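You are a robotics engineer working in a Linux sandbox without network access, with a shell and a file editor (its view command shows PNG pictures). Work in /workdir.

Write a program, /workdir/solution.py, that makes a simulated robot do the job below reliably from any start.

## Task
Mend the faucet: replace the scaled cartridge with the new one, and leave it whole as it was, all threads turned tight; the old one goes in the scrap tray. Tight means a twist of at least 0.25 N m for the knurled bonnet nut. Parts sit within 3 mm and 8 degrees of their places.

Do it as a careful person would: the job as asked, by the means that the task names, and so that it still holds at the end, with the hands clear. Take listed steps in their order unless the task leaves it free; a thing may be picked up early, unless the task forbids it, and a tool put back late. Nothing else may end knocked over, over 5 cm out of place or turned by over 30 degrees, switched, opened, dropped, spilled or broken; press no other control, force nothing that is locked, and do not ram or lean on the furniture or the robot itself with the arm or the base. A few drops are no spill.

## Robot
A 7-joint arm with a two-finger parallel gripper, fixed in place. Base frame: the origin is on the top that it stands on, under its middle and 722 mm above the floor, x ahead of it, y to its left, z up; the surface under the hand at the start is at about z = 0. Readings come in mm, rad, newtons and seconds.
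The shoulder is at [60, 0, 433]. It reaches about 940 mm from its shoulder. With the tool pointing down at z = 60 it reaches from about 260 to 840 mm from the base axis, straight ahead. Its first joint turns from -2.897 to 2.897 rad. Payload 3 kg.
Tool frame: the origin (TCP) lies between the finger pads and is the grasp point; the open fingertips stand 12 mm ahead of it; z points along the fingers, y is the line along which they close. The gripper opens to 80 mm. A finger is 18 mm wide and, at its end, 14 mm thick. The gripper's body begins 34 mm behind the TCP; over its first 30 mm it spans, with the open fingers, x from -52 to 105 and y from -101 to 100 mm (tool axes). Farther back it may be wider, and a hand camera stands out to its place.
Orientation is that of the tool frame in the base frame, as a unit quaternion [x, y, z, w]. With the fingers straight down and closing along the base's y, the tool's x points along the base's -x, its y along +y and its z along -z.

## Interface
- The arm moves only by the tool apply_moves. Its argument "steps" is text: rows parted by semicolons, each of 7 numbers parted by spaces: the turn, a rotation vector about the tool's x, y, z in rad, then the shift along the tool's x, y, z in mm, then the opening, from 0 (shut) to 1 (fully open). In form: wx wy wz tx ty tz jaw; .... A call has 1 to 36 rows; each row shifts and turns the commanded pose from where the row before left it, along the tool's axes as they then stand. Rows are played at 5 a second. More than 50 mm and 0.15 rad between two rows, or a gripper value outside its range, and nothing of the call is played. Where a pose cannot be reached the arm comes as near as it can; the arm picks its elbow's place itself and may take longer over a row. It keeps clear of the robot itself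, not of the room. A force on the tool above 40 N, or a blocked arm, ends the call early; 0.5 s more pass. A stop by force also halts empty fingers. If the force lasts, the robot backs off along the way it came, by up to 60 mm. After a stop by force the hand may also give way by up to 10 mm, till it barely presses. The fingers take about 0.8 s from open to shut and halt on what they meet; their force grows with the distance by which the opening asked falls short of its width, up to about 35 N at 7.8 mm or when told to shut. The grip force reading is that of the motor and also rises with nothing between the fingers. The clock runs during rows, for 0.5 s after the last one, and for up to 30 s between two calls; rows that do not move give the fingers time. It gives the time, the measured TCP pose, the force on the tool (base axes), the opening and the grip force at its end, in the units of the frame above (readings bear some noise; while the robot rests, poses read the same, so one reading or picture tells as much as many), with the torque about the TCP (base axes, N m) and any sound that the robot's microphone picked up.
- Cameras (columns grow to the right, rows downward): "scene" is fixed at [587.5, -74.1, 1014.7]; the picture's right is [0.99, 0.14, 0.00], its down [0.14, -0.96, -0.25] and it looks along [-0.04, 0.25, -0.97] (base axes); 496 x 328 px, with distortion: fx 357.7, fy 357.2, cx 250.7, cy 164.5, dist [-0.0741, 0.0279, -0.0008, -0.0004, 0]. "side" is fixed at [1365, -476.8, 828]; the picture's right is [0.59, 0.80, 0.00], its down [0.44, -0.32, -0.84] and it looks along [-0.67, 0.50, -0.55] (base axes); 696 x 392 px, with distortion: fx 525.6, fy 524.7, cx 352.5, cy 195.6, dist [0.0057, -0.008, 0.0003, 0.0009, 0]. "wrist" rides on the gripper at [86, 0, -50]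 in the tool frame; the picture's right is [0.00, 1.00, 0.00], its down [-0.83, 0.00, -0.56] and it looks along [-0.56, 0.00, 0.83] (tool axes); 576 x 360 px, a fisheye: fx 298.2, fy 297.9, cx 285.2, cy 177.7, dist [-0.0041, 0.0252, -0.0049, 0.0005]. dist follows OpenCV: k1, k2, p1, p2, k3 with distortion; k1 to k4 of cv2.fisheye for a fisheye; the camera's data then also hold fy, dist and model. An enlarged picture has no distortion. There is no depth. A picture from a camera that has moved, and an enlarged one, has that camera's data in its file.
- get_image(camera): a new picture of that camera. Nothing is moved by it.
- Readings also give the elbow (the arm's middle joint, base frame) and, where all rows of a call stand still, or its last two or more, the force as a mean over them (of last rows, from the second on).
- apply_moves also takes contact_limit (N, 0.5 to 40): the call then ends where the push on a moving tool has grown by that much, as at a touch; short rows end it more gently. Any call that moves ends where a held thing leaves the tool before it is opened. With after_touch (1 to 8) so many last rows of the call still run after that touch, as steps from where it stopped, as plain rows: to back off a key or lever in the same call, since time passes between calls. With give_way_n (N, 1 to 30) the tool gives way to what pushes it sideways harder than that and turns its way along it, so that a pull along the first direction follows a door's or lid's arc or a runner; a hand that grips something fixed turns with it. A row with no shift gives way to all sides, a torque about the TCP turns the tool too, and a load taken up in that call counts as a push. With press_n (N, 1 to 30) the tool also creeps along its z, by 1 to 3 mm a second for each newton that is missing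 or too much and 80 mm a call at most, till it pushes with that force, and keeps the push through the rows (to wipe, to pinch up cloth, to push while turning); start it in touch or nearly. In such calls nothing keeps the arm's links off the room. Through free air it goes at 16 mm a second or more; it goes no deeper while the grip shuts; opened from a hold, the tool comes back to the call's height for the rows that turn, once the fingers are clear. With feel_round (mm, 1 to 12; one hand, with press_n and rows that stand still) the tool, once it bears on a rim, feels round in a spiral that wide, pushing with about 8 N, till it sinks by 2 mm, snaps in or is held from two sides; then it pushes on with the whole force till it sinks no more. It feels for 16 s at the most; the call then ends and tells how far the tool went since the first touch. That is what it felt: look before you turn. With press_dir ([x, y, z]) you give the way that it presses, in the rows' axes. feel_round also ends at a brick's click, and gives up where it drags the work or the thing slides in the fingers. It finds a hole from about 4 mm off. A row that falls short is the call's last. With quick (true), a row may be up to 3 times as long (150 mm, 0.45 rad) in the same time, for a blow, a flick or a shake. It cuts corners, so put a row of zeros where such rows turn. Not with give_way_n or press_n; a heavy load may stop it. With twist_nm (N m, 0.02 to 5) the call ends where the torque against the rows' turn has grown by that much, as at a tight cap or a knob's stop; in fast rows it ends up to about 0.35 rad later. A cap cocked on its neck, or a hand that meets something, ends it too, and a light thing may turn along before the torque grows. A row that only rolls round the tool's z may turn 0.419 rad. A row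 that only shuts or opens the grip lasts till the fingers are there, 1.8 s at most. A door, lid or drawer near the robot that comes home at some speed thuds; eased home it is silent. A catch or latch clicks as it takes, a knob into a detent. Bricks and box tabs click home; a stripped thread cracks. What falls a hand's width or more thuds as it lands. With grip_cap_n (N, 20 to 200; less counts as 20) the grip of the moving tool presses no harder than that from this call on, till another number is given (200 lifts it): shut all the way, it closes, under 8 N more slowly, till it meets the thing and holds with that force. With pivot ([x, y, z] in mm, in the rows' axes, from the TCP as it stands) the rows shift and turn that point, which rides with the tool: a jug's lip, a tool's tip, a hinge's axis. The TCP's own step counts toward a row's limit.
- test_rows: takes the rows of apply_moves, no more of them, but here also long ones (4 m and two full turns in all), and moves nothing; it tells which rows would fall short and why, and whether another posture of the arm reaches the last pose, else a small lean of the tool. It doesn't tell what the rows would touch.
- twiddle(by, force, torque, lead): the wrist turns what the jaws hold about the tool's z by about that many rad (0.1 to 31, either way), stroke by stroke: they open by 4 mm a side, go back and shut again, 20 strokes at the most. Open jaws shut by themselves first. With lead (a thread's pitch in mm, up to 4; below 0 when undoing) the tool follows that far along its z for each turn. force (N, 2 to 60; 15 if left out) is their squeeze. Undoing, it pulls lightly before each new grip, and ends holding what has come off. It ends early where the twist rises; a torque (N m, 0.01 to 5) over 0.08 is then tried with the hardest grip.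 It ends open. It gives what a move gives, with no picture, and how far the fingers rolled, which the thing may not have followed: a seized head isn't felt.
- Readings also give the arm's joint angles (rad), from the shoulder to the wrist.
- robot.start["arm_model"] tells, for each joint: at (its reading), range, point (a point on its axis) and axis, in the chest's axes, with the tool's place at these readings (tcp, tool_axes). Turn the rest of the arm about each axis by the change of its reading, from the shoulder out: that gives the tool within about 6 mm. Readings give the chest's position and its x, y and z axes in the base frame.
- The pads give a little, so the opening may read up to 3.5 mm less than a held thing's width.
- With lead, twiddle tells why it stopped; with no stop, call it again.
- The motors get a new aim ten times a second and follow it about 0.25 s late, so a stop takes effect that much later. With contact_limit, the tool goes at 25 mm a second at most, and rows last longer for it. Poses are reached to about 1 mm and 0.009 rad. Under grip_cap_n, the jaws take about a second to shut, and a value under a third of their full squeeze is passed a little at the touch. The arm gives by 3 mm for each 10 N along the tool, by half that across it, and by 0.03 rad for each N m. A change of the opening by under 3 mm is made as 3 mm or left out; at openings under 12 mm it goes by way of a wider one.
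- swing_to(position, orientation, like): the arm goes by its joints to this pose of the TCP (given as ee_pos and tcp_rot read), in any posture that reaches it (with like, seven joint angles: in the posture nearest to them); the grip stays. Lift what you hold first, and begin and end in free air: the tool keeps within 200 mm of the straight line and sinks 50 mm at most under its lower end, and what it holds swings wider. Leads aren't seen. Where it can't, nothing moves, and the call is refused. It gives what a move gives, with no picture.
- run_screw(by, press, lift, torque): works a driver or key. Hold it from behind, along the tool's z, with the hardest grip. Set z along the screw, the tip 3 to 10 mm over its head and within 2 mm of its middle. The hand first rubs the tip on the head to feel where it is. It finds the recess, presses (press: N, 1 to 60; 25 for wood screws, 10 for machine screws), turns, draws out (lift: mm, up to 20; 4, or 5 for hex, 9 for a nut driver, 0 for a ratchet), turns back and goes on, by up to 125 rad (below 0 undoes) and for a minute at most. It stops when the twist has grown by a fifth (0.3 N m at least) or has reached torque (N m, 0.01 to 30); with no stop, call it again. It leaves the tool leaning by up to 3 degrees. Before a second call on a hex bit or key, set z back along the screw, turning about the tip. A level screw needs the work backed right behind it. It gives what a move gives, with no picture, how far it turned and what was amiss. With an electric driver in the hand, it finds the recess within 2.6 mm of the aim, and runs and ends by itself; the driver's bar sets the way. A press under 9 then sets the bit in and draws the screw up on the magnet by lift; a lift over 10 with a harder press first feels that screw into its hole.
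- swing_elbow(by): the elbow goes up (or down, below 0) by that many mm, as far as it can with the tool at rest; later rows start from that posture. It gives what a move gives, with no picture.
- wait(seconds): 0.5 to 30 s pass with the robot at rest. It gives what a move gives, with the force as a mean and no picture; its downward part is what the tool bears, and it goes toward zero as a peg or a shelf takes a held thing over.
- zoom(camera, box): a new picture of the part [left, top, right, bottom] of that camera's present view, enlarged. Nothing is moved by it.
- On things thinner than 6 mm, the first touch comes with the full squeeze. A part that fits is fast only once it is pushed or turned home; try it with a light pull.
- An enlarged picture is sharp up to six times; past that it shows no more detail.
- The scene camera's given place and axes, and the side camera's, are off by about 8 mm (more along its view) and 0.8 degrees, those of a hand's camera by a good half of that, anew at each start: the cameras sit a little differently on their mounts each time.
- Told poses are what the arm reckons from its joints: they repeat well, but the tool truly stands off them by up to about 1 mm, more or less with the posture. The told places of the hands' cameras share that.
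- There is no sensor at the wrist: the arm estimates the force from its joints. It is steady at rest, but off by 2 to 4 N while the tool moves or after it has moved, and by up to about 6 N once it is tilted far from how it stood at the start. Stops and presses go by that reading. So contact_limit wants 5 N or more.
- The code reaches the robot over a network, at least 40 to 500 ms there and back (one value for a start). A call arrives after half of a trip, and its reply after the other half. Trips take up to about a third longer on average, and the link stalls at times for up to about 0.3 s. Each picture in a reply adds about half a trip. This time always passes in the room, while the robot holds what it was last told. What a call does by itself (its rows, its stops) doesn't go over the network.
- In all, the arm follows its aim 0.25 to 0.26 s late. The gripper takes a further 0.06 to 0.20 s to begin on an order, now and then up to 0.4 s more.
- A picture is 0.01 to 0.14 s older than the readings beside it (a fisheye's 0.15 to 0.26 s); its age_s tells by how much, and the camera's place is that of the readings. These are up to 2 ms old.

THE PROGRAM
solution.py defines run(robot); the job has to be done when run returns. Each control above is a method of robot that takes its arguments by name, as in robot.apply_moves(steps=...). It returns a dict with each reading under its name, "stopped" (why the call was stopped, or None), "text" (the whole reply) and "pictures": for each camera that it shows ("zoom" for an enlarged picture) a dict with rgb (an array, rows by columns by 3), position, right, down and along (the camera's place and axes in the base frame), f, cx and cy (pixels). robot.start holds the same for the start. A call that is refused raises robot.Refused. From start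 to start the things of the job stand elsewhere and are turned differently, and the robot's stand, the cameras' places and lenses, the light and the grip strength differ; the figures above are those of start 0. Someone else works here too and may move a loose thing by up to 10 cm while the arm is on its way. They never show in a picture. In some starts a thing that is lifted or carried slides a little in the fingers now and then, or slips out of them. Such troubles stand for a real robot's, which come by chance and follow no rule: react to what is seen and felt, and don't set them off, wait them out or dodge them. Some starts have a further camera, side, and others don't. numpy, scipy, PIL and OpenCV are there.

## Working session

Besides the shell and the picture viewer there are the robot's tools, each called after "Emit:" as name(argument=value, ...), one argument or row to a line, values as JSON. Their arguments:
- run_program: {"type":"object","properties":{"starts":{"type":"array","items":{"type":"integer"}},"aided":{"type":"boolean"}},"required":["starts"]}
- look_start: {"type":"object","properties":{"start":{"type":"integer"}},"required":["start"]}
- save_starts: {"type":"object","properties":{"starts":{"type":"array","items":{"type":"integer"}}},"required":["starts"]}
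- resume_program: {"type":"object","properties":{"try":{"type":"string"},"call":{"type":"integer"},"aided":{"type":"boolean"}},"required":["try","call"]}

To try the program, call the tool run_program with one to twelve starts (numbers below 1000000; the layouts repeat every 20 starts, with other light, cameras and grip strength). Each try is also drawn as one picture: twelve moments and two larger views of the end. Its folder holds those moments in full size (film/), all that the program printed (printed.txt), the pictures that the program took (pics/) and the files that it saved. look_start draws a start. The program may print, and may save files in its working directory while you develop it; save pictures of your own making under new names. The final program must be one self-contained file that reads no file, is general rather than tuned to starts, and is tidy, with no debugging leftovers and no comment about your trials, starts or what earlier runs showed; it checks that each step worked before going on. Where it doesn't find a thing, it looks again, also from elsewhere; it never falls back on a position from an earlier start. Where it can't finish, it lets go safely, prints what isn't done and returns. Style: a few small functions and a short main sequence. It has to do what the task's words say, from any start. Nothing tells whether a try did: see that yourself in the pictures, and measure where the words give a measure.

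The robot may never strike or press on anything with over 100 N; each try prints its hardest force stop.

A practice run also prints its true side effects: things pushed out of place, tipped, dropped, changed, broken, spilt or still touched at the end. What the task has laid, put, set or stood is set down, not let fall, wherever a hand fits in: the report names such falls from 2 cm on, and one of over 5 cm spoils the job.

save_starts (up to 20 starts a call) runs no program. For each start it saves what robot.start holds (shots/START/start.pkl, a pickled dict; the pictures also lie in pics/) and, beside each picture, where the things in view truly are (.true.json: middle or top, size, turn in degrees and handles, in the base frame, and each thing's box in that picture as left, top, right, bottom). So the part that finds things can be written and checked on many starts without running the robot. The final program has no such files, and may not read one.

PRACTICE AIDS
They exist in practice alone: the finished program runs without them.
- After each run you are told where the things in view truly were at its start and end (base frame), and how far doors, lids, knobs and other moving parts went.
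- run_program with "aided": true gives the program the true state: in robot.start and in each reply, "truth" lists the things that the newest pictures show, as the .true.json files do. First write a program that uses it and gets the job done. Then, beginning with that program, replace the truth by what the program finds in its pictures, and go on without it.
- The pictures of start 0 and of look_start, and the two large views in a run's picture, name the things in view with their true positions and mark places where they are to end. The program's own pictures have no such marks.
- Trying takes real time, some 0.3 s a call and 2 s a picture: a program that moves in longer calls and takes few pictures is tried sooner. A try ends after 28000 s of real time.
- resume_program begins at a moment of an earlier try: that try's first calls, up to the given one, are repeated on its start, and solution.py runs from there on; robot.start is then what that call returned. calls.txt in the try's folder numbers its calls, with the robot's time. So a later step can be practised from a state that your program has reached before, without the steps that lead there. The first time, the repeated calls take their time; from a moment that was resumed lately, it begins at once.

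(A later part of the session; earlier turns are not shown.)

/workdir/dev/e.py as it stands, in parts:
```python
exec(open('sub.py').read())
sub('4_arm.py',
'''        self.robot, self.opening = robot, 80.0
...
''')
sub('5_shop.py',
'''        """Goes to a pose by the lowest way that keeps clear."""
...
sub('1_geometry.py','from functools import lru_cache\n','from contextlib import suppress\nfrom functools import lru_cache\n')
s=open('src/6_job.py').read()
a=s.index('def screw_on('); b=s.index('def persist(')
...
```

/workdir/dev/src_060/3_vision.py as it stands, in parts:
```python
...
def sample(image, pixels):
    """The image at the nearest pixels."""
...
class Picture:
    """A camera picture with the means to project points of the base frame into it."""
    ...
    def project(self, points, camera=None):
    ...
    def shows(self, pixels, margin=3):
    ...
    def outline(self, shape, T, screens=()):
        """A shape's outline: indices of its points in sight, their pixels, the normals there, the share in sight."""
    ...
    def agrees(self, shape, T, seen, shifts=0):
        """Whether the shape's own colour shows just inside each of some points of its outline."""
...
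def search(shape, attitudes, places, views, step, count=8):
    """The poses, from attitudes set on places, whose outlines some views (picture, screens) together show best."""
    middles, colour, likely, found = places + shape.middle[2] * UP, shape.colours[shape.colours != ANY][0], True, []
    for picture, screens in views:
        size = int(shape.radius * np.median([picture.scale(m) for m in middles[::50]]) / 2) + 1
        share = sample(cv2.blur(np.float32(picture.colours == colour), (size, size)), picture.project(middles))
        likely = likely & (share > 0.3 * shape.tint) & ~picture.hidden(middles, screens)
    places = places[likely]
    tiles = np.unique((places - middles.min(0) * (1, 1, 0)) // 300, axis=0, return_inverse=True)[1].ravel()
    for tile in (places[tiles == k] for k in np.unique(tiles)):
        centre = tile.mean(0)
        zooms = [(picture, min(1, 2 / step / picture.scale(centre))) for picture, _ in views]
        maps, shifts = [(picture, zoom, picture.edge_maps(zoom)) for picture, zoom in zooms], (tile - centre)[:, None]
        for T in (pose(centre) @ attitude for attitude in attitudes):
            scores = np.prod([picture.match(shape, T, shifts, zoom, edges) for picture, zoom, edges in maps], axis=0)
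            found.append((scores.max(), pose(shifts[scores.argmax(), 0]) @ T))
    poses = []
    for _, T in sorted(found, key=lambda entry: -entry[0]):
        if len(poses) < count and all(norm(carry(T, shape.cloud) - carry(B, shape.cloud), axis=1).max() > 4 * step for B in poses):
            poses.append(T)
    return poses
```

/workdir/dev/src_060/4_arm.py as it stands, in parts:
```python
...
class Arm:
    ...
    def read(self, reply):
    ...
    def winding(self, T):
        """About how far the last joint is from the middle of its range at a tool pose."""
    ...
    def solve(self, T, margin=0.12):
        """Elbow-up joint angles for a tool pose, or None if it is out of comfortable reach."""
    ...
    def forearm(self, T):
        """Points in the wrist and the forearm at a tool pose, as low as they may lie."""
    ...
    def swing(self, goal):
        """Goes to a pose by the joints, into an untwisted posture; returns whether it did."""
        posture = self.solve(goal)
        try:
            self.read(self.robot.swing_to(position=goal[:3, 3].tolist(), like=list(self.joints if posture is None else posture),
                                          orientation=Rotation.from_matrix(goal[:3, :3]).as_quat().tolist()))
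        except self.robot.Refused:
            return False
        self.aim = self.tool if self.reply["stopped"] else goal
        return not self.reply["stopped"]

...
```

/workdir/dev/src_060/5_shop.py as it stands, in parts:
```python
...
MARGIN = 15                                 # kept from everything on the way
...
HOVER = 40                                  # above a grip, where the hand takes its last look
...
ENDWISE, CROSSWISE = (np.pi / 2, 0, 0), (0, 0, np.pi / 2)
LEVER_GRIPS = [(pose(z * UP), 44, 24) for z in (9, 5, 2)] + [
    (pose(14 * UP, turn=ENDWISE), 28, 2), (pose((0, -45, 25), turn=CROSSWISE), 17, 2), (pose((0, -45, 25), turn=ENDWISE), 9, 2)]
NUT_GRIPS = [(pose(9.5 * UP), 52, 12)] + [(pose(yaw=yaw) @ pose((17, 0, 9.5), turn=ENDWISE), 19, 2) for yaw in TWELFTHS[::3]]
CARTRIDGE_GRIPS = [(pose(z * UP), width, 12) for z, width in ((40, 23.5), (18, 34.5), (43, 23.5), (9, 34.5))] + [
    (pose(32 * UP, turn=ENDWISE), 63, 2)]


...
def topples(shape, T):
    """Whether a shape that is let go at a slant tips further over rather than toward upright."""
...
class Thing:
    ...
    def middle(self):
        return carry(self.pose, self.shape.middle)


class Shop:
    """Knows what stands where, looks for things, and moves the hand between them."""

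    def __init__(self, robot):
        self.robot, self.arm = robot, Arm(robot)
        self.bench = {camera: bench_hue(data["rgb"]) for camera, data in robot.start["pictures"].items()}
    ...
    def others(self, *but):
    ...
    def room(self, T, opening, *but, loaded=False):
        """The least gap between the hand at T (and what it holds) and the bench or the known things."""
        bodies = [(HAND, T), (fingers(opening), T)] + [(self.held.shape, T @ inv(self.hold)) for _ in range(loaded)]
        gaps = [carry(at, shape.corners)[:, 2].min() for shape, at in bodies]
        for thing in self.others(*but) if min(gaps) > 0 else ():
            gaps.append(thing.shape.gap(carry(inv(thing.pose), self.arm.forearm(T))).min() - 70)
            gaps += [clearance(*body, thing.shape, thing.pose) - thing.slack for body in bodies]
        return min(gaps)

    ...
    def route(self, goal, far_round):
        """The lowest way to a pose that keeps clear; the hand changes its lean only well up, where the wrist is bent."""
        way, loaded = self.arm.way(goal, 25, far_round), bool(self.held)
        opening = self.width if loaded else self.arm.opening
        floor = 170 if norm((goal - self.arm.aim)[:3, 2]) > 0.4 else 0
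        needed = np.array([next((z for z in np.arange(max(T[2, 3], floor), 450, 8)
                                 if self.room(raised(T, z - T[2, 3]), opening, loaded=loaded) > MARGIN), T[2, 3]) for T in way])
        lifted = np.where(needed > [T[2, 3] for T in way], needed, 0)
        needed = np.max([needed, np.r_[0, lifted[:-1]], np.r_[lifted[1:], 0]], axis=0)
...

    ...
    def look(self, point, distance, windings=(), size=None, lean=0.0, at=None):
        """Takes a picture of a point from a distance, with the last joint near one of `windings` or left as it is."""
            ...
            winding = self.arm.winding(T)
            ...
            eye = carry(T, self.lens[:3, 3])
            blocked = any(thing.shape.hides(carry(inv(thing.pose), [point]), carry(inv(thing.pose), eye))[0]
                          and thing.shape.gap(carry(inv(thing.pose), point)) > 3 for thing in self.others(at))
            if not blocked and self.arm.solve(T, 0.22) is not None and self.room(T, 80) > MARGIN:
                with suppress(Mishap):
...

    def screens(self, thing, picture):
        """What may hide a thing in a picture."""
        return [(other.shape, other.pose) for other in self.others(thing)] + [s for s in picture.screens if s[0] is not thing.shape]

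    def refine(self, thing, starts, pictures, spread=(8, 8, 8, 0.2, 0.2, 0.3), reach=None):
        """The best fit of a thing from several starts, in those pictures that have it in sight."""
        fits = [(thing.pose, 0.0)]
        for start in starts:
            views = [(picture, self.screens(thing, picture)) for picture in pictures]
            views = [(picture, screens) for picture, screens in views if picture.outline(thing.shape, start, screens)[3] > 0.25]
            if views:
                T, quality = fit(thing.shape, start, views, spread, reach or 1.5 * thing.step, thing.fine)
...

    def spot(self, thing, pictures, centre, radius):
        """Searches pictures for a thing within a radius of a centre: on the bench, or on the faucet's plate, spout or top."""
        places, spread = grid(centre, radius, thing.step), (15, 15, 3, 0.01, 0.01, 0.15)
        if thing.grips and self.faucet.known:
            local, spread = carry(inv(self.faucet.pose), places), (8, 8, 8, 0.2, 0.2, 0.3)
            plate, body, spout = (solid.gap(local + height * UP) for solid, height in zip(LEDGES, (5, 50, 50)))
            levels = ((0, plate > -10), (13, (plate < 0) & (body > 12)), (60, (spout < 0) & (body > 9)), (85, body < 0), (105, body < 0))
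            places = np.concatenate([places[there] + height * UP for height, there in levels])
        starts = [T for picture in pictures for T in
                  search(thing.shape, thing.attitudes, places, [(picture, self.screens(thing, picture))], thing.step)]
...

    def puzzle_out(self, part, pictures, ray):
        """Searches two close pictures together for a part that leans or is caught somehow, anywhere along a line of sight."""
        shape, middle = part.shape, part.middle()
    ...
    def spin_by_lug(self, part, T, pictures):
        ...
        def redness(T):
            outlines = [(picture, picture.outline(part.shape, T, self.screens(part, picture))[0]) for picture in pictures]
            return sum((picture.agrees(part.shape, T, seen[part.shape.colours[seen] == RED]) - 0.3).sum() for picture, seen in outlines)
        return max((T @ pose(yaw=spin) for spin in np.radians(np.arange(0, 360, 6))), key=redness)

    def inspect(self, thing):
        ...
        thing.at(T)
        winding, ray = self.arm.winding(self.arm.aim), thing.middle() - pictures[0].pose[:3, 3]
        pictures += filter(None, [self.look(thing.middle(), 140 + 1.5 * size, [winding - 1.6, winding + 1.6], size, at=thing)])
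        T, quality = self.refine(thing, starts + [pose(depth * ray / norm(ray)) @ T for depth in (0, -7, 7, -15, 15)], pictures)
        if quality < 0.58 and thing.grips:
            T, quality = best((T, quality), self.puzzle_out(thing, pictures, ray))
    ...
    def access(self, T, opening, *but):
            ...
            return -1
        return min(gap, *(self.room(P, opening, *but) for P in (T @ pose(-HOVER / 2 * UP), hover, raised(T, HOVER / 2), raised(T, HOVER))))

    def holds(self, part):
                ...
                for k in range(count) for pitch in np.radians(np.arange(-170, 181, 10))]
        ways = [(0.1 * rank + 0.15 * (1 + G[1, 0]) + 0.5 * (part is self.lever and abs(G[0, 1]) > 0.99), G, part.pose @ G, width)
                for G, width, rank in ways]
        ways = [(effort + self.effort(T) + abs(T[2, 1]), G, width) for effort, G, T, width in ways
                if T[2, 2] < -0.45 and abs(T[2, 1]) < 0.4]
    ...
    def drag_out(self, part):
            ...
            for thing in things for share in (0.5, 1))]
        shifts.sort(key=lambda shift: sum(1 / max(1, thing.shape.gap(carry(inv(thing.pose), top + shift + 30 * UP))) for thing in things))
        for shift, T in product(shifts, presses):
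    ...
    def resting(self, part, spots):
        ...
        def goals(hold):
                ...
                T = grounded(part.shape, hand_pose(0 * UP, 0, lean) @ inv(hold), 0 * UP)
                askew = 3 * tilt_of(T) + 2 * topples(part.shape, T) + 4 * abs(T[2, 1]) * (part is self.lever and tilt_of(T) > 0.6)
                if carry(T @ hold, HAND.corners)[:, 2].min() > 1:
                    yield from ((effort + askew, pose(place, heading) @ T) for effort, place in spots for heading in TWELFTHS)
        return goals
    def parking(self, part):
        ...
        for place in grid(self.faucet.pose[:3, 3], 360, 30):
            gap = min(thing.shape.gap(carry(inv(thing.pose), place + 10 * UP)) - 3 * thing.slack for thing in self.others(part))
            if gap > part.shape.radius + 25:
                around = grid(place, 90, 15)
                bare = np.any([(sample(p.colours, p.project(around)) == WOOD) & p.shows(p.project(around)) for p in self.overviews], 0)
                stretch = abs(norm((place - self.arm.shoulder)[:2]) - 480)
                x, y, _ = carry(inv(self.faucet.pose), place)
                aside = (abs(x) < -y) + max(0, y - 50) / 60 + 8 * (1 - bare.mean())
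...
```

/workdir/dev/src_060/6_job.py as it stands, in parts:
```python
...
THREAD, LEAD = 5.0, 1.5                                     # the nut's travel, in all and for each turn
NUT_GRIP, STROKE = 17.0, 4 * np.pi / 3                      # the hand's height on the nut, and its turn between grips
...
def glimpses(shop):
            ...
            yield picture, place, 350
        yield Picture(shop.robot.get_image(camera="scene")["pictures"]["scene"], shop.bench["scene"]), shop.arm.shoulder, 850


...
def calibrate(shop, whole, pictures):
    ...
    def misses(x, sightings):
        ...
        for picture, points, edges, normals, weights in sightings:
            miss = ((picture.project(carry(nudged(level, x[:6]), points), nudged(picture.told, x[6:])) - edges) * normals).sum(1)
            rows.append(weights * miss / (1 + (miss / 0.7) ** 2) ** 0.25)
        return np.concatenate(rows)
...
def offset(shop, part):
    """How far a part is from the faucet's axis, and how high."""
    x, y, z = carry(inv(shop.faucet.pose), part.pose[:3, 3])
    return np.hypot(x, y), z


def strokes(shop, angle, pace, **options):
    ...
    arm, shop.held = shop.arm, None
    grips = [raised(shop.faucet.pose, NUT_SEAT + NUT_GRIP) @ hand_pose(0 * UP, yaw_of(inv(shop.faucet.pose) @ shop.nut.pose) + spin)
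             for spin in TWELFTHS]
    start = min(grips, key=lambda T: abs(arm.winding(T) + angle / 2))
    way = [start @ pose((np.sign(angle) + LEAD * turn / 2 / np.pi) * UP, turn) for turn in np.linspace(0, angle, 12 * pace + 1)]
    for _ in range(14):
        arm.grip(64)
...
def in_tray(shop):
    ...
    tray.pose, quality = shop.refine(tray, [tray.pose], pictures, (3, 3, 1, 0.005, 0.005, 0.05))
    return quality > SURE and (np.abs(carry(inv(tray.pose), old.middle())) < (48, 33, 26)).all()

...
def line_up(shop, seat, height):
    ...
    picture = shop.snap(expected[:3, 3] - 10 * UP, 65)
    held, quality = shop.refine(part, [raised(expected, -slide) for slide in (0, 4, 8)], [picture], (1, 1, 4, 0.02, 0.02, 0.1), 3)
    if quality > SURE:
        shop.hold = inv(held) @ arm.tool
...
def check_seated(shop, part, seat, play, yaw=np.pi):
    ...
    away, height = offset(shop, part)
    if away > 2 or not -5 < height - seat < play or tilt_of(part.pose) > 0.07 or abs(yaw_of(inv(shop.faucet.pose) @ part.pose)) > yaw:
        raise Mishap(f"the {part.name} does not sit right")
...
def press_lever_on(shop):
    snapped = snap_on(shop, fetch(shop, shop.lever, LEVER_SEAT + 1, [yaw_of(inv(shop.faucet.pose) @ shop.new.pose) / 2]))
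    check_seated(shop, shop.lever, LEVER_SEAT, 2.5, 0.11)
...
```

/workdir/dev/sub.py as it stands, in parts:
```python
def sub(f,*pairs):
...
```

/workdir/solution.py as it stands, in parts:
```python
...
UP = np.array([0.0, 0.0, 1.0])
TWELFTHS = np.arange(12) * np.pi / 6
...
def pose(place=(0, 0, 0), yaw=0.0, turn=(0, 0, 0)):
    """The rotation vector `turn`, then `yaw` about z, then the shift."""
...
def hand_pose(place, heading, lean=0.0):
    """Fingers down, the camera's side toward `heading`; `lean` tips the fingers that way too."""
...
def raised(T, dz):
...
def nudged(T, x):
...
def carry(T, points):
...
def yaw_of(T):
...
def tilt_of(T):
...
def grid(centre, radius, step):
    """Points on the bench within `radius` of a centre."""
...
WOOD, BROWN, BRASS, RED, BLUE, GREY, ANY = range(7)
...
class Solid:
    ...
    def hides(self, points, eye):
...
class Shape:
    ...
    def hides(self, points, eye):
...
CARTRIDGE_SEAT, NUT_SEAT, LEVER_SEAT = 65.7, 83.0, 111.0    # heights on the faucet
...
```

```bash
cd /workdir; python3 - <<'EOF'
exec(open('dev/sub.py').read())
sub('3_vision.py','''        if len(poses) < count and all(norm(carry(T, shape.cloud) - carry(B, shape.cloud), axis=1).max() > 4 * step for B in poses):
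''','''        apart = (norm(carry(T, shape.cloud) - carry(other, shape.cloud), axis=1).max() for other in poses)
        if len(poses) < count and all(distance > 4 * step for distance in apart):
''')
sub('4_arm.py','''        posture = self.solve(goal)
''','''        posture, orientation = self.solve(goal), Rotation.from_matrix(goal[:3, :3]).as_quat()
''','''position=goal[:3, 3].tolist(), like=list(self.joints if posture is None else posture),
                                          orientation=Rotation.from_matrix(goal[:3, :3]).as_quat().tolist()))''',
'''position=goal[:3, 3].tolist(), orientation=orientation.tolist(),
                                          like=list(self.joints if posture is None else posture)))''')
sub('5_shop.py','''    (pose(14 * UP, turn=ENDWISE), 28, 2), (pose((0, -45, 25), turn=CROSSWISE), 17, 2), (pose((0, -45, 25), turn=ENDWISE), 9, 2)]
NUT_GRIPS = [(pose(9.5 * UP), 52, 12)] + [(pose(yaw=yaw) @ pose((17, 0, 9.5), turn=ENDWISE), 19, 2) for yaw in TWELFTHS[::3]]
''','''    (pose(14 * UP, turn=ENDWISE), 28, 2),
    (pose((0, -45, 25), turn=CROSSWISE), 17, 2), (pose((0, -45, 25), turn=ENDWISE), 9, 2)]
NUT_GRIPS = [(pose(9.5 * UP), 52, 12)] + [
    (pose(yaw=yaw) @ pose((17, 0, 9.5), turn=ENDWISE), 19, 2) for yaw in TWELFTHS[::3]]
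''',
'''        return carry(self.pose, self.shape.middle)
''','''        return carry(self.pose, self.shape.middle)

    def local(self, points):
        return carry(inv(self.pose), points)

    def gap(self, points):
        return self.shape.gap(self.local(points))
''',
'''thing.shape.gap(carry(inv(thing.pose), self.arm.forearm(T))).min()''','''thing.gap(self.arm.forearm(T)).min()''',
'''        needed = np.array([next((z for z in np.arange(max(T[2, 3], floor), 450, 8)
                                 if self.room(raised(T, z - T[2, 3]), opening, loaded=loaded) > MARGIN), T[2, 3]) for T in way])
''','''
        def clear_height(T):
            heights = np.arange(max(T[2, 3], floor), 450, 8)
            return next((z for z in heights if self.room(raised(T, z - T[2, 3]), opening, loaded=loaded) > MARGIN), T[2, 3])

        needed = np.array([clear_height(T) for T in way])
''',
'''            blocked = any(thing.shape.hides(carry(inv(thing.pose), [point]), carry(inv(thing.pose), eye))[0]
                          and thing.shape.gap(carry(inv(thing.pose), point)) > 3 for thing in self.others(at))
''','''            blocked = any(thing.shape.hides(thing.local([point]), thing.local(eye))[0] and thing.gap(point) > 3
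                          for thing in self.others(at))
''',
'''        return [(other.shape, other.pose) for other in self.others(thing)] + [s for s in picture.screens if s[0] is not thing.shape]
''','''        in_hand = [(shape, T) for shape, T in picture.screens if shape is not thing.shape]
        return [(other.shape, other.pose) for other in self.others(thing)] + in_hand
''',
'''        fits = [(thing.pose, 0.0)]
        for start in starts:
            views = [(picture, self.screens(thing, picture)) for picture in pictures]
            views = [(picture, screens) for picture, screens in views if picture.outline(thing.shape, start, screens)[3] > 0.25]
''','''        fits, offered = [(thing.pose, 0.0)], [(picture, self.screens(thing, picture)) for picture in pictures]
        for start in starts:
            views = [(pic, screens) for pic, screens in offered if pic.outline(thing.shape, start, screens)[3] > 0.25]
''',
'''within a radius of a centre: on the bench, or on the faucet's plate, spout or top."""''','''round a centre: on the bench, or on the faucet's plate, spout or top."""''',
'''carry(inv(self.faucet.pose), places), (8''','''self.faucet.local(places), (8''',
'''            levels = ((0, plate > -10), (13, (plate < 0) & (body > 12)), (60, (spout < 0) & (body > 9)), (85, body < 0), (105, body < 0))
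''','''            levels = ((0, plate > -10), (13, (plate < 0) & (body > 12)), (60, (spout < 0) & (body > 9)),
                      (85, body < 0), (105, body < 0))
''',
'''for a part that leans or is caught somehow, anywhere along a line of sight."""''','''for a part that leans or is caught, anywhere along a line of sight."""''',
'''            outlines = [(picture, picture.outline(part.shape, T, self.screens(part, picture))[0]) for picture in pictures]
            return sum((picture.agrees(part.shape, T, seen[part.shape.colours[seen] == RED]) - 0.3).sum() for picture, seen in outlines)
''','''            shape = part.shape
            outlines = [(picture, picture.outline(shape, T, self.screens(part, picture))[0]) for picture in pictures]
            return sum((picture.agrees(shape, T, seen[shape.colours[seen] == RED]) - 0.3).sum() for picture, seen in outlines)

''',
'''        winding, ray = self.arm.winding(self.arm.aim), thing.middle() - pictures[0].pose[:3, 3]
        pictures += filter(None, [self.look(thing.middle(), 140 + 1.5 * size, [winding - 1.6, winding + 1.6], size, at=thing)])
        T, quality = self.refine(thing, starts + [pose(depth * ray / norm(ray)) @ T for depth in (0, -7, 7, -15, 15)], pictures)
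''','''        across = [self.arm.winding(self.arm.aim) + turn for turn in (-1.6, 1.6)]
        ray = thing.middle() - pictures[0].pose[:3, 3]
        pictures += filter(None, [self.look(thing.middle(), 140 + 1.5 * size, across, size, at=thing)])
        starts += [pose(depth * ray / norm(ray)) @ T for depth in (0, -7, 7, -15, 15)]
        T, quality = self.refine(thing, starts, pictures)
''',
'''        return min(gap, *(self.room(P, opening, *but) for P in (T @ pose(-HOVER / 2 * UP), hover, raised(T, HOVER / 2), raised(T, HOVER))))
''','''        passing = (T @ pose(-HOVER / 2 * UP), hover, raised(T, HOVER / 2), raised(T, HOVER))
        return min(gap, *(self.room(P, opening, *but) for P in passing))
''',
'''        ways = [(0.1 * rank + 0.15 * (1 + G[1, 0]) + 0.5 * (part is self.lever and abs(G[0, 1]) > 0.99), G, part.pose @ G, width)
                for G, width, rank in ways]
''','''        ways = [(0.1 * rank + 0.15 * (1 + G[1, 0]) + 0.5 * (part is self.lever and abs(G[0, 1]) > 0.99),
                 G, part.pose @ G, width) for G, width, rank in ways]
''',
'''thing.shape.gap(carry(inv(thing.pose), top + shift + 30 * UP))''','''thing.gap(top + shift + 30 * UP)''',
'''                askew = 3 * tilt_of(T) + 2 * topples(part.shape, T) + 4 * abs(T[2, 1]) * (part is self.lever and tilt_of(T) > 0.6)
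''','''                askew = 3 * tilt_of(T) + 2 * topples(part.shape, T)
                askew += 4 * abs(T[2, 1]) * (part is self.lever and tilt_of(T) > 0.6)
''',
'''yield from ((effort + askew, pose(place, heading) @ T) for effort, place in spots for heading in TWELFTHS)''',
'''yield from ((effort + askew, pose(place, yaw) @ T) for effort, place in spots for yaw in TWELFTHS)''',
'''thing.shape.gap(carry(inv(thing.pose), place + 10 * UP))''','''thing.gap(place + 10 * UP)''',
'''                around = grid(place, 90, 15)
                bare = np.any([(sample(p.colours, p.project(around)) == WOOD) & p.shows(p.project(around)) for p in self.overviews], 0)
''','''                around = [(picture, picture.project(grid(place, 90, 15))) for picture in self.overviews]
                bare = np.any([(sample(picture.colours, at) == WOOD) & picture.shows(at) for picture, at in around], 0)
''',
'''x, y, _ = carry(inv(self.faucet.pose), place)''','''x, y, _ = self.faucet.local(place)''')
sub('6_job.py','''        yield Picture(shop.robot.get_image(camera="scene")["pictures"]["scene"], shop.bench["scene"]), shop.arm.shoulder, 850
''','''        data = shop.robot.get_image(camera="scene")["pictures"]["scene"]
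        yield Picture(data, shop.bench["scene"]), shop.arm.shoulder, 850
''',
'''            miss = ((picture.project(carry(nudged(level, x[:6]), points), nudged(picture.told, x[6:])) - edges) * normals).sum(1)
''','''            pixels = picture.project(carry(nudged(level, x[:6]), points), nudged(picture.told, x[6:]))
            miss = ((pixels - edges) * normals).sum(1)
''',
'''x, y, z = carry(inv(shop.faucet.pose), part.pose[:3, 3])
    return np.hypot(x, y), z
''','''x, y, z = shop.faucet.local(part.pose[:3, 3])
    return np.hypot(x, y), z


def turn_of(shop, part):
    """How far a part is turned from the spout."""
    return yaw_of(inv(shop.faucet.pose) @ part.pose)
''',
'''    grips = [raised(shop.faucet.pose, NUT_SEAT + NUT_GRIP) @ hand_pose(0 * UP, yaw_of(inv(shop.faucet.pose) @ shop.nut.pose) + spin)
             for spin in TWELFTHS]
''','''    centre = raised(shop.faucet.pose, NUT_SEAT + NUT_GRIP)
    grips = [centre @ hand_pose(0 * UP, turn_of(shop, shop.nut) + spin) for spin in TWELFTHS]
''',
'''    way = [start @ pose((np.sign(angle) + LEAD * turn / 2 / np.pi) * UP, turn) for turn in np.linspace(0, angle, 12 * pace + 1)]
''','''    turns = np.linspace(0, angle, 12 * pace + 1)
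    way = [start @ pose((np.sign(angle) + LEAD * turn / 2 / np.pi) * UP, turn) for turn in turns]
''',
'''    held, quality = shop.refine(part, [raised(expected, -slide) for slide in (0, 4, 8)], [picture], (1, 1, 4, 0.02, 0.02, 0.1), 3)
''','''    slid = [raised(expected, -slide) for slide in (0, 4, 8)]
    held, quality = shop.refine(part, slid, [picture], (1, 1, 4, 0.02, 0.02, 0.1), 3)
''',
'''abs(yaw_of(inv(shop.faucet.pose) @ part.pose)) > yaw''','''abs(turn_of(shop, part)) > yaw''',
'''[yaw_of(inv(shop.faucet.pose) @ shop.new.pose) / 2]''','''[turn_of(shop, shop.new) / 2]''',
'''np.abs(carry(inv(tray.pose), old.middle()))''','''np.abs(tray.local(old.middle()))''')
EOF
dev/build.sh; awk 'length>126' solution.py; sed -n '/^def screw_on/,/^def snap_on/p' solution.py; dev/build.sh hooks
```

```text
1296 solution.py
def screw_on(shop):
    nut, arm = shop.nut, shop.arm
    put_on(shop, fetch(shop, nut, NUT_SEAT + THREAD, TWELFTHS), 49)
    shop.let_go()
    check_seated(shop, nut, NUT_SEAT + THREAD, 2)
    shop.travel(raised(nut.pose, HOVER) @ hand_pose(0 * UP, heading_of(arm.aim) - yaw_of(nut.pose)))
    for stopped in strokes(shop, STROKE, 3, twist_nm=0.35):
        if stopped and stands_twist(shop):
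            break
    arm.grip(64)
    shop.move(raised(arm.aim, HOVER), 10)
    nut.at(raised(shop.faucet.pose, NUT_SEAT) @ pose(yaw=heading_of(arm.aim) - yaw_of(shop.faucet.pose)))
    pictures = check_seated(shop, nut, NUT_SEAT, 1.8)
    shop.new.pose, _ = shop.refine(shop.new, [shop.new.pose], pictures, (0.5, 0.5, 0.5, 0.003, 0.003, 0.1), 2)


def snap_on(shop, seat):
1350 solution.py
```

Emit:
run_program(
  starts=[200,201,202,203,204,205,206,207,208,209,210,211],
)

```text
start 200: the program ran to its end; ended at 515 s after 280 calls; force stops 0; side effects: none; picture: runs/061_start200/film.png
truly, at the start (base frame, mm): new cartridge middle [348.0, 300.0, 32.0], turned -127.0 degrees; knurled bonnet nut middle [530.0, 165.0, 93.0], turned 0.0 degrees; faucet lever middle [530.0, 132.0, 129.0], turned 0.0 degrees; scrap tray top [800.0, 145.0, 4.0], turned 0.0 degrees
truly, at the end (base frame, mm): new cartridge middle [530.0, 163.0, 98.0], turned 1.0 degrees; knurled bonnet nut middle [530.0, 165.0, 93.0], turned 33.0 degrees; faucet lever middle [530.0, 132.0, 129.0], turned 0.0 degrees; scaled cartridge middle [798.0, 143.0, 36.0], turned -31.0 degrees; scrap tray top [800.0, 145.0, 4.0], turned 0.0 degrees; scrap tray middle [800.0, 145.0, 14.0], turned 0.0 degrees; faucet leaflet middle [533.0, 495.0, 133.0], turned -9.0 degrees
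The faucet is mended.

start 201: the program ran to its end; ended at 774 s after 370 calls; force stops 0; side effects: none; picture: runs/061_start201/film.png
truly, at the start (base frame, mm): new cartridge middle [271.0, 245.0, 32.0], turned -102.0 degrees; knurled bonnet nut middle [235.0, 530.0, 93.0], turned 90.0 degrees; faucet lever middle [268.0, 530.0, 129.0], turned 90.0 degrees; scrap tray top [255.0, 800.0, 4.0], turned 90.0 degrees
truly, at the end (base frame, mm): new cartridge middle [237.0, 530.0, 98.0], turned 89.0 degrees; knurled bonnet nut middle [235.0, 530.0, 93.0], turned 155.0 degrees; faucet lever middle [268.0, 530.0, 129.0], turned 90.0 degrees; scaled cartridge middle [256.0, 800.0, 36.0], turned 60.0 degrees; scrap tray top [255.0, 800.0, 4.0], turned 90.0 degrees; faucet leaflet middle [-3.0, 470.0, 133.0], turned 110.0 degrees
Mishap: the lever slipped in the fingers.
Mishap: the new cartridge slipped in the fingers.
Mishap: the new cartridge slipped in the fingers.
Mishap: the new cartridge slipped in the fingers.
The faucet is mended.

start 202: the program ran to its end; ended at 630 s after 292 calls; force stops 0; side effects: none; picture: runs/061_start202/film.png
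truly, at the start (base frame, mm): new cartridge middle [168.0, 541.0, 32.0], turned 116.0 degrees; knurled bonnet nut middle [258.0, 491.0, 93.0], turned 45.0 degrees; faucet lever middle [281.0, 468.0, 129.0], turned 45.0 degrees; scrap tray top [463.0, 668.0, 4.0], turned 45.0 degrees; faucet leaflet middle [75.0, 724.0, 133.0], turned 33.0 degrees
truly, at the end (base frame, mm): new cartridge middle [259.0, 490.0, 98.0], turned 45.0 degrees; knurled bonnet nut middle [258.0, 491.0, 93.0], turned -68.0 degrees; faucet lever middle [282.0, 469.0, 129.0], turned 46.0 degrees; scaled cartridge middle [464.0, 666.0, 36.0], turned 1.0 degrees; scrap tray top [463.0, 668.0, 4.0], turned 45.0 degrees; faucet leaflet middle [75.0, 724.0, 133.0], turned 33.0 degrees
Mishap: the bonnet nut slipped in the fingers.
The faucet is mended.

start 203: the program ran to its end; ended at 534 s after 273 calls; force stops 0; side effects: none; picture: runs/061_start203/film.png
truly, at the start (base frame, mm): new cartridge middle [736.0, 389.0, 32.0], turned -111.0 degrees; knurled bonnet nut middle [590.0, 216.0, 93.0], turned -135.0 degrees; faucet lever middle [567.0, 239.0, 129.0], turned -135.0 degrees; scrap tray top [385.0, 39.0, 4.0], turned -135.0 degrees; valve box middle [159.0, 110.0, 25.0], turned -125.0 degrees
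truly, at the end (base frame, mm): new cartridge middle [590.0, 217.0, 98.0], turned -135.0 degrees; knurled bonnet nut middle [590.0, 216.0, 93.0], turned -69.0 degrees; faucet lever middle [567.0, 239.0, 129.0], turned -135.0 degrees; scaled cartridge middle [385.0, 38.0, 36.0], turned -87.0 degrees; scrap tray top [385.0, 39.0, 4.0], turned -135.0 degrees; faucet leaflet middle [723.0, 75.0, 133.0], turned -133.0 degrees; scrap tray middle [385.0, 39.0, 14.0], turned -135.0 degrees
The faucet is mended.

start 204: the program ran to its end; ended at 532 s after 279 calls; force stops 0; side effects: none; picture: runs/061_start204/film.png
truly, at the start (base frame, mm): new cartridge middle [212.0, 376.0, 32.0], turned 61.0 degrees; knurled bonnet nut middle [329.0, 421.0, 93.0], turned 45.0 degrees; faucet lever middle [352.0, 398.0, 129.0], turned 45.0 degrees; scrap tray top [534.0, 598.0, 4.0], turned 45.0 degrees; faucet leaflet middle [140.0, 570.0, 133.0], turned 49.0 degrees
truly, at the end (base frame, mm): new cartridge middle [330.0, 420.0, 98.0], turned 45.0 degrees; knurled bonnet nut middle [329.0, 421.0, 93.0], turned 79.0 degrees; faucet lever middle [352.0, 398.0, 129.0], turned 45.0 degrees; scaled cartridge middle [535.0, 597.0, 36.0], turned 0.0 degrees; scrap tray top [534.0, 598.0, 4.0], turned 45.0 degrees; faucet leaflet middle [140.0, 570.0, 133.0], turned 49.0 degrees
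The faucet is mended.

start 205: the program ran to its end; ended at 614 s after 273 calls; force stops 0; side effects: none; picture: runs/061_start205/film.png
truly, at the start (base frame, mm): new cartridge middle [583.0, -289.0, 32.0], turned 70.0 degrees; knurled bonnet nut middle [463.0, -201.0, 93.0], turned 135.0 degrees; faucet lever middle [487.0, -178.0, 129.0], turned 135.0 degrees; scrap tray top [286.0, 4.0, 4.0], turned 135.0 degrees; scrap tray middle [286.0, 4.0, 14.0], turned 135.0 degrees
truly, at the end (base frame, mm): new cartridge middle [464.0, -200.0, 98.0], turned 135.0 degrees; knurled bonnet nut middle [463.0, -201.0, 93.0], turned 175.0 degrees; faucet lever middle [486.0, -178.0, 129.0], turned 136.0 degrees; scaled cartridge middle [285.0, 2.0, 36.0], turned -121.0 degrees; scrap tray top [286.0, 4.0, 4.0], turned 135.0 degrees; faucet leaflet middle [348.0, -481.0, 133.0], turned 132.0 degrees
The faucet is mended.

start 206: the program ran to its end; ended at 787 s after 402 calls; force stops 0; side effects: none; picture: runs/061_start206/film.png
truly, at the start (base frame, mm): new cartridge middle [397.0, 195.0, 32.0], turned 62.0 degrees; knurled bonnet nut middle [329.0, 421.0, 93.0], turned 45.0 degrees; faucet lever middle [352.0, 398.0, 129.0], turned 45.0 degrees; scrap tray top [534.0, 598.0, 4.0], turned 45.0 degrees
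truly, at the end (base frame, mm): new cartridge middle [330.0, 420.0, 98.0], turned 43.0 degrees; knurled bonnet nut middle [329.0, 421.0, 93.0], turned 110.0 degrees; faucet lever middle [351.0, 397.0, 129.0], turned 43.0 degrees; scaled cartridge middle [536.0, 597.0, 36.0], turned 0.0 degrees; scrap tray top [534.0, 598.0, 4.0], turned 45.0 degrees; faucet leaflet middle [81.0, 572.0, 133.0], turned 59.0 degrees
Mishap: the scaled cartridge slipped in the fingers.
Mishap: the lever slipped in the fingers.
Mishap: the lever slipped in the fingers.
Mishap: the lever slipped in the fingers.
The faucet is mended.

start 207: the program ran to its end; ended at 632 s after 277 calls; force stops 0; side effects: none; picture: runs/061_start207/film.png
truly, at the start (base frame, mm): new cartridge middle [401.0, 276.0, 32.0], turned -6.0 degrees; knurled bonnet nut middle [329.0, 421.0, 93.0], turned 45.0 degrees; faucet lever middle [352.0, 398.0, 129.0], turned 45.0 degrees; scrap tray top [534.0, 598.0, 4.0], turned 45.0 degrees
truly, at the end (base frame, mm): new cartridge middle [329.0, 420.0, 98.0], turned 45.0 degrees; knurled bonnet nut middle [329.0, 421.0, 93.0], turned 110.0 degrees; faucet lever middle [352.0, 397.0, 129.0], turned 45.0 degrees; scaled cartridge middle [535.0, 597.0, 36.0], turned 0.0 degrees; scrap tray top [534.0, 598.0, 4.0], turned 45.0 degrees; faucet leaflet middle [88.0, 558.0, 133.0], turned 51.0 degrees
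The faucet is mended.

start 208: the program ran to its end; ended at 548 s after 287 calls; force stops 0; side effects: none; picture: runs/061_start208/film.png
truly, at the start (base frame, mm): new cartridge middle [722.0, 193.0, 32.0], turned -31.0 degrees; knurled bonnet nut middle [570.0, 135.0, 93.0], turned -180.0 degrees; faucet lever middle [570.0, 168.0, 129.0], turned 180.0 degrees; scrap tray top [300.0, 155.0, 4.0], turned 180.0 degrees; valve box middle [190.0, 365.0, 25.0], turned -170.0 degrees; scrap tray middle [300.0, 155.0, 14.0], turned 180.0 degrees
truly, at the end (base frame, mm): new cartridge middle [570.0, 137.0, 98.0], turned -179.0 degrees; knurled bonnet nut middle [570.0, 135.0, 93.0], turned -142.0 degrees; faucet lever middle [569.0, 168.0, 129.0], turned -179.0 degrees; scaled cartridge middle [297.0, 154.0, 36.0], turned -89.0 degrees; scrap tray top [300.0, 155.0, 4.0], turned -180.0 degrees; faucet leaflet middle [521.0, -71.0, 133.0], turned -176.0 degrees
The faucet is mended.

start 209: the program ran to its end; ended at 538 s after 274 calls; force stops 0; side effects: none; picture: runs/061_start209/film.png
truly, at the start (base frame, mm): new cartridge middle [295.0, 376.0, 32.0], turned -174.0 degrees; knurled bonnet nut middle [329.0, 492.0, 93.0], turned 45.0 degrees; faucet lever middle [352.0, 468.0, 129.0], turned 45.0 degrees; scrap tray top [534.0, 668.0, 4.0], turned 45.0 degrees; faucet leaflet middle [102.0, 542.0, 133.0], turned 60.0 degrees
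truly, at the end (base frame, mm): new cartridge middle [330.0, 491.0, 98.0], turned 45.0 degrees; knurled bonnet nut middle [329.0, 492.0, 93.0], turned 82.0 degrees; faucet lever middle [352.0, 468.0, 129.0], turned 45.0 degrees; scaled cartridge middle [532.0, 668.0, 36.0], turned -2.0 degrees; scrap tray top [534.0, 668.0, 4.0], turned 45.0 degrees; faucet leaflet middle [102.0, 542.0, 133.0], turned 60.0 degrees
The faucet is mended.

start 210: the program ran to its end; ended at 576 s after 303 calls; force stops 0; side effects: none; picture: runs/061_start210/film.png
truly, at the start (base frame, mm): new cartridge middle [705.0, 153.0, 32.0], turned -93.0 degrees; knurled bonnet nut middle [570.0, 235.0, 93.0], turned -180.0 degrees; faucet lever middle [570.0, 268.0, 129.0], turned 180.0 degrees; scrap tray top [300.0, 255.0, 4.0], turned 180.0 degrees; faucet leaflet middle [433.0, -75.0, 133.0], turned -162.0 degrees
truly, at the end (base frame, mm): new cartridge middle [570.0, 236.0, 98.0], turned 179.0 degrees; knurled bonnet nut middle [570.0, 235.0, 93.0], turned -142.0 degrees; faucet lever middle [570.0, 268.0, 129.0], turned 179.0 degrees; scaled cartridge middle [302.0, 260.0, 36.0], turned -80.0 degrees; scrap tray top [300.0, 255.0, 4.0], turned -180.0 degrees; faucet leaflet middle [433.0, -75.0, 133.0], turned -162.0 degrees
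Mishap: the scaled cartridge slipped in the fingers.
The faucet is mended.

start 211: the program ran to its end; ended at 569 s after 304 calls; force stops 0; side effects: none; picture: runs/061_start211/film.png
truly, at the start (base frame, mm): new cartridge middle [86.0, 629.0, 32.0], turned -114.0 degrees; knurled bonnet nut middle [265.0, 570.0, 93.0], turned -90.0 degrees; faucet lever middle [232.0, 570.0, 129.0], turned -90.0 degrees; scrap tray top [245.0, 300.0, 4.0], turned -90.0 degrees; scrap tray middle [245.0, 300.0, 14.0], turned -90.0 degrees; valve box middle [35.0, 190.0, 25.0], turned -80.0 degrees
truly, at the end (base frame, mm): new cartridge middle [264.0, 570.0, 98.0], turned -89.0 degrees; knurled bonnet nut middle [265.0, 570.0, 93.0], turned -24.0 degrees; faucet lever middle [232.0, 570.0, 129.0], turned -90.0 degrees; scaled cartridge middle [244.0, 302.0, 36.0], turned -62.0 degrees; scrap tray top [245.0, 300.0, 4.0], turned -90.0 degrees; faucet leaflet middle [617.0, 599.0, 133.0], turned -81.0 degrees; scrap tray middle [245.0, 300.0, 14.0], turned -90.0 degrees
Mishap: the new cartridge does not sit right.
The faucet is mended.
```

```bash
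cd /workdir; cat dev/build.sh; dev/build.sh; wc -l solution.py; python3 -m py_compile solution.py && echo ok; grep -n -i -E "open\(|pickle|truth|savez|imwrite|hook" solution.py | head
```

```text
#!/bin/bash
cd /workdir; cat dev/src/*.py > solution.py
for f in "$@"; do cat dev/$f.py >> solution.py; done
python3 -m py_compile solution.py && wc -l solution.py
1296 solution.py
1296 solution.py
ok
```

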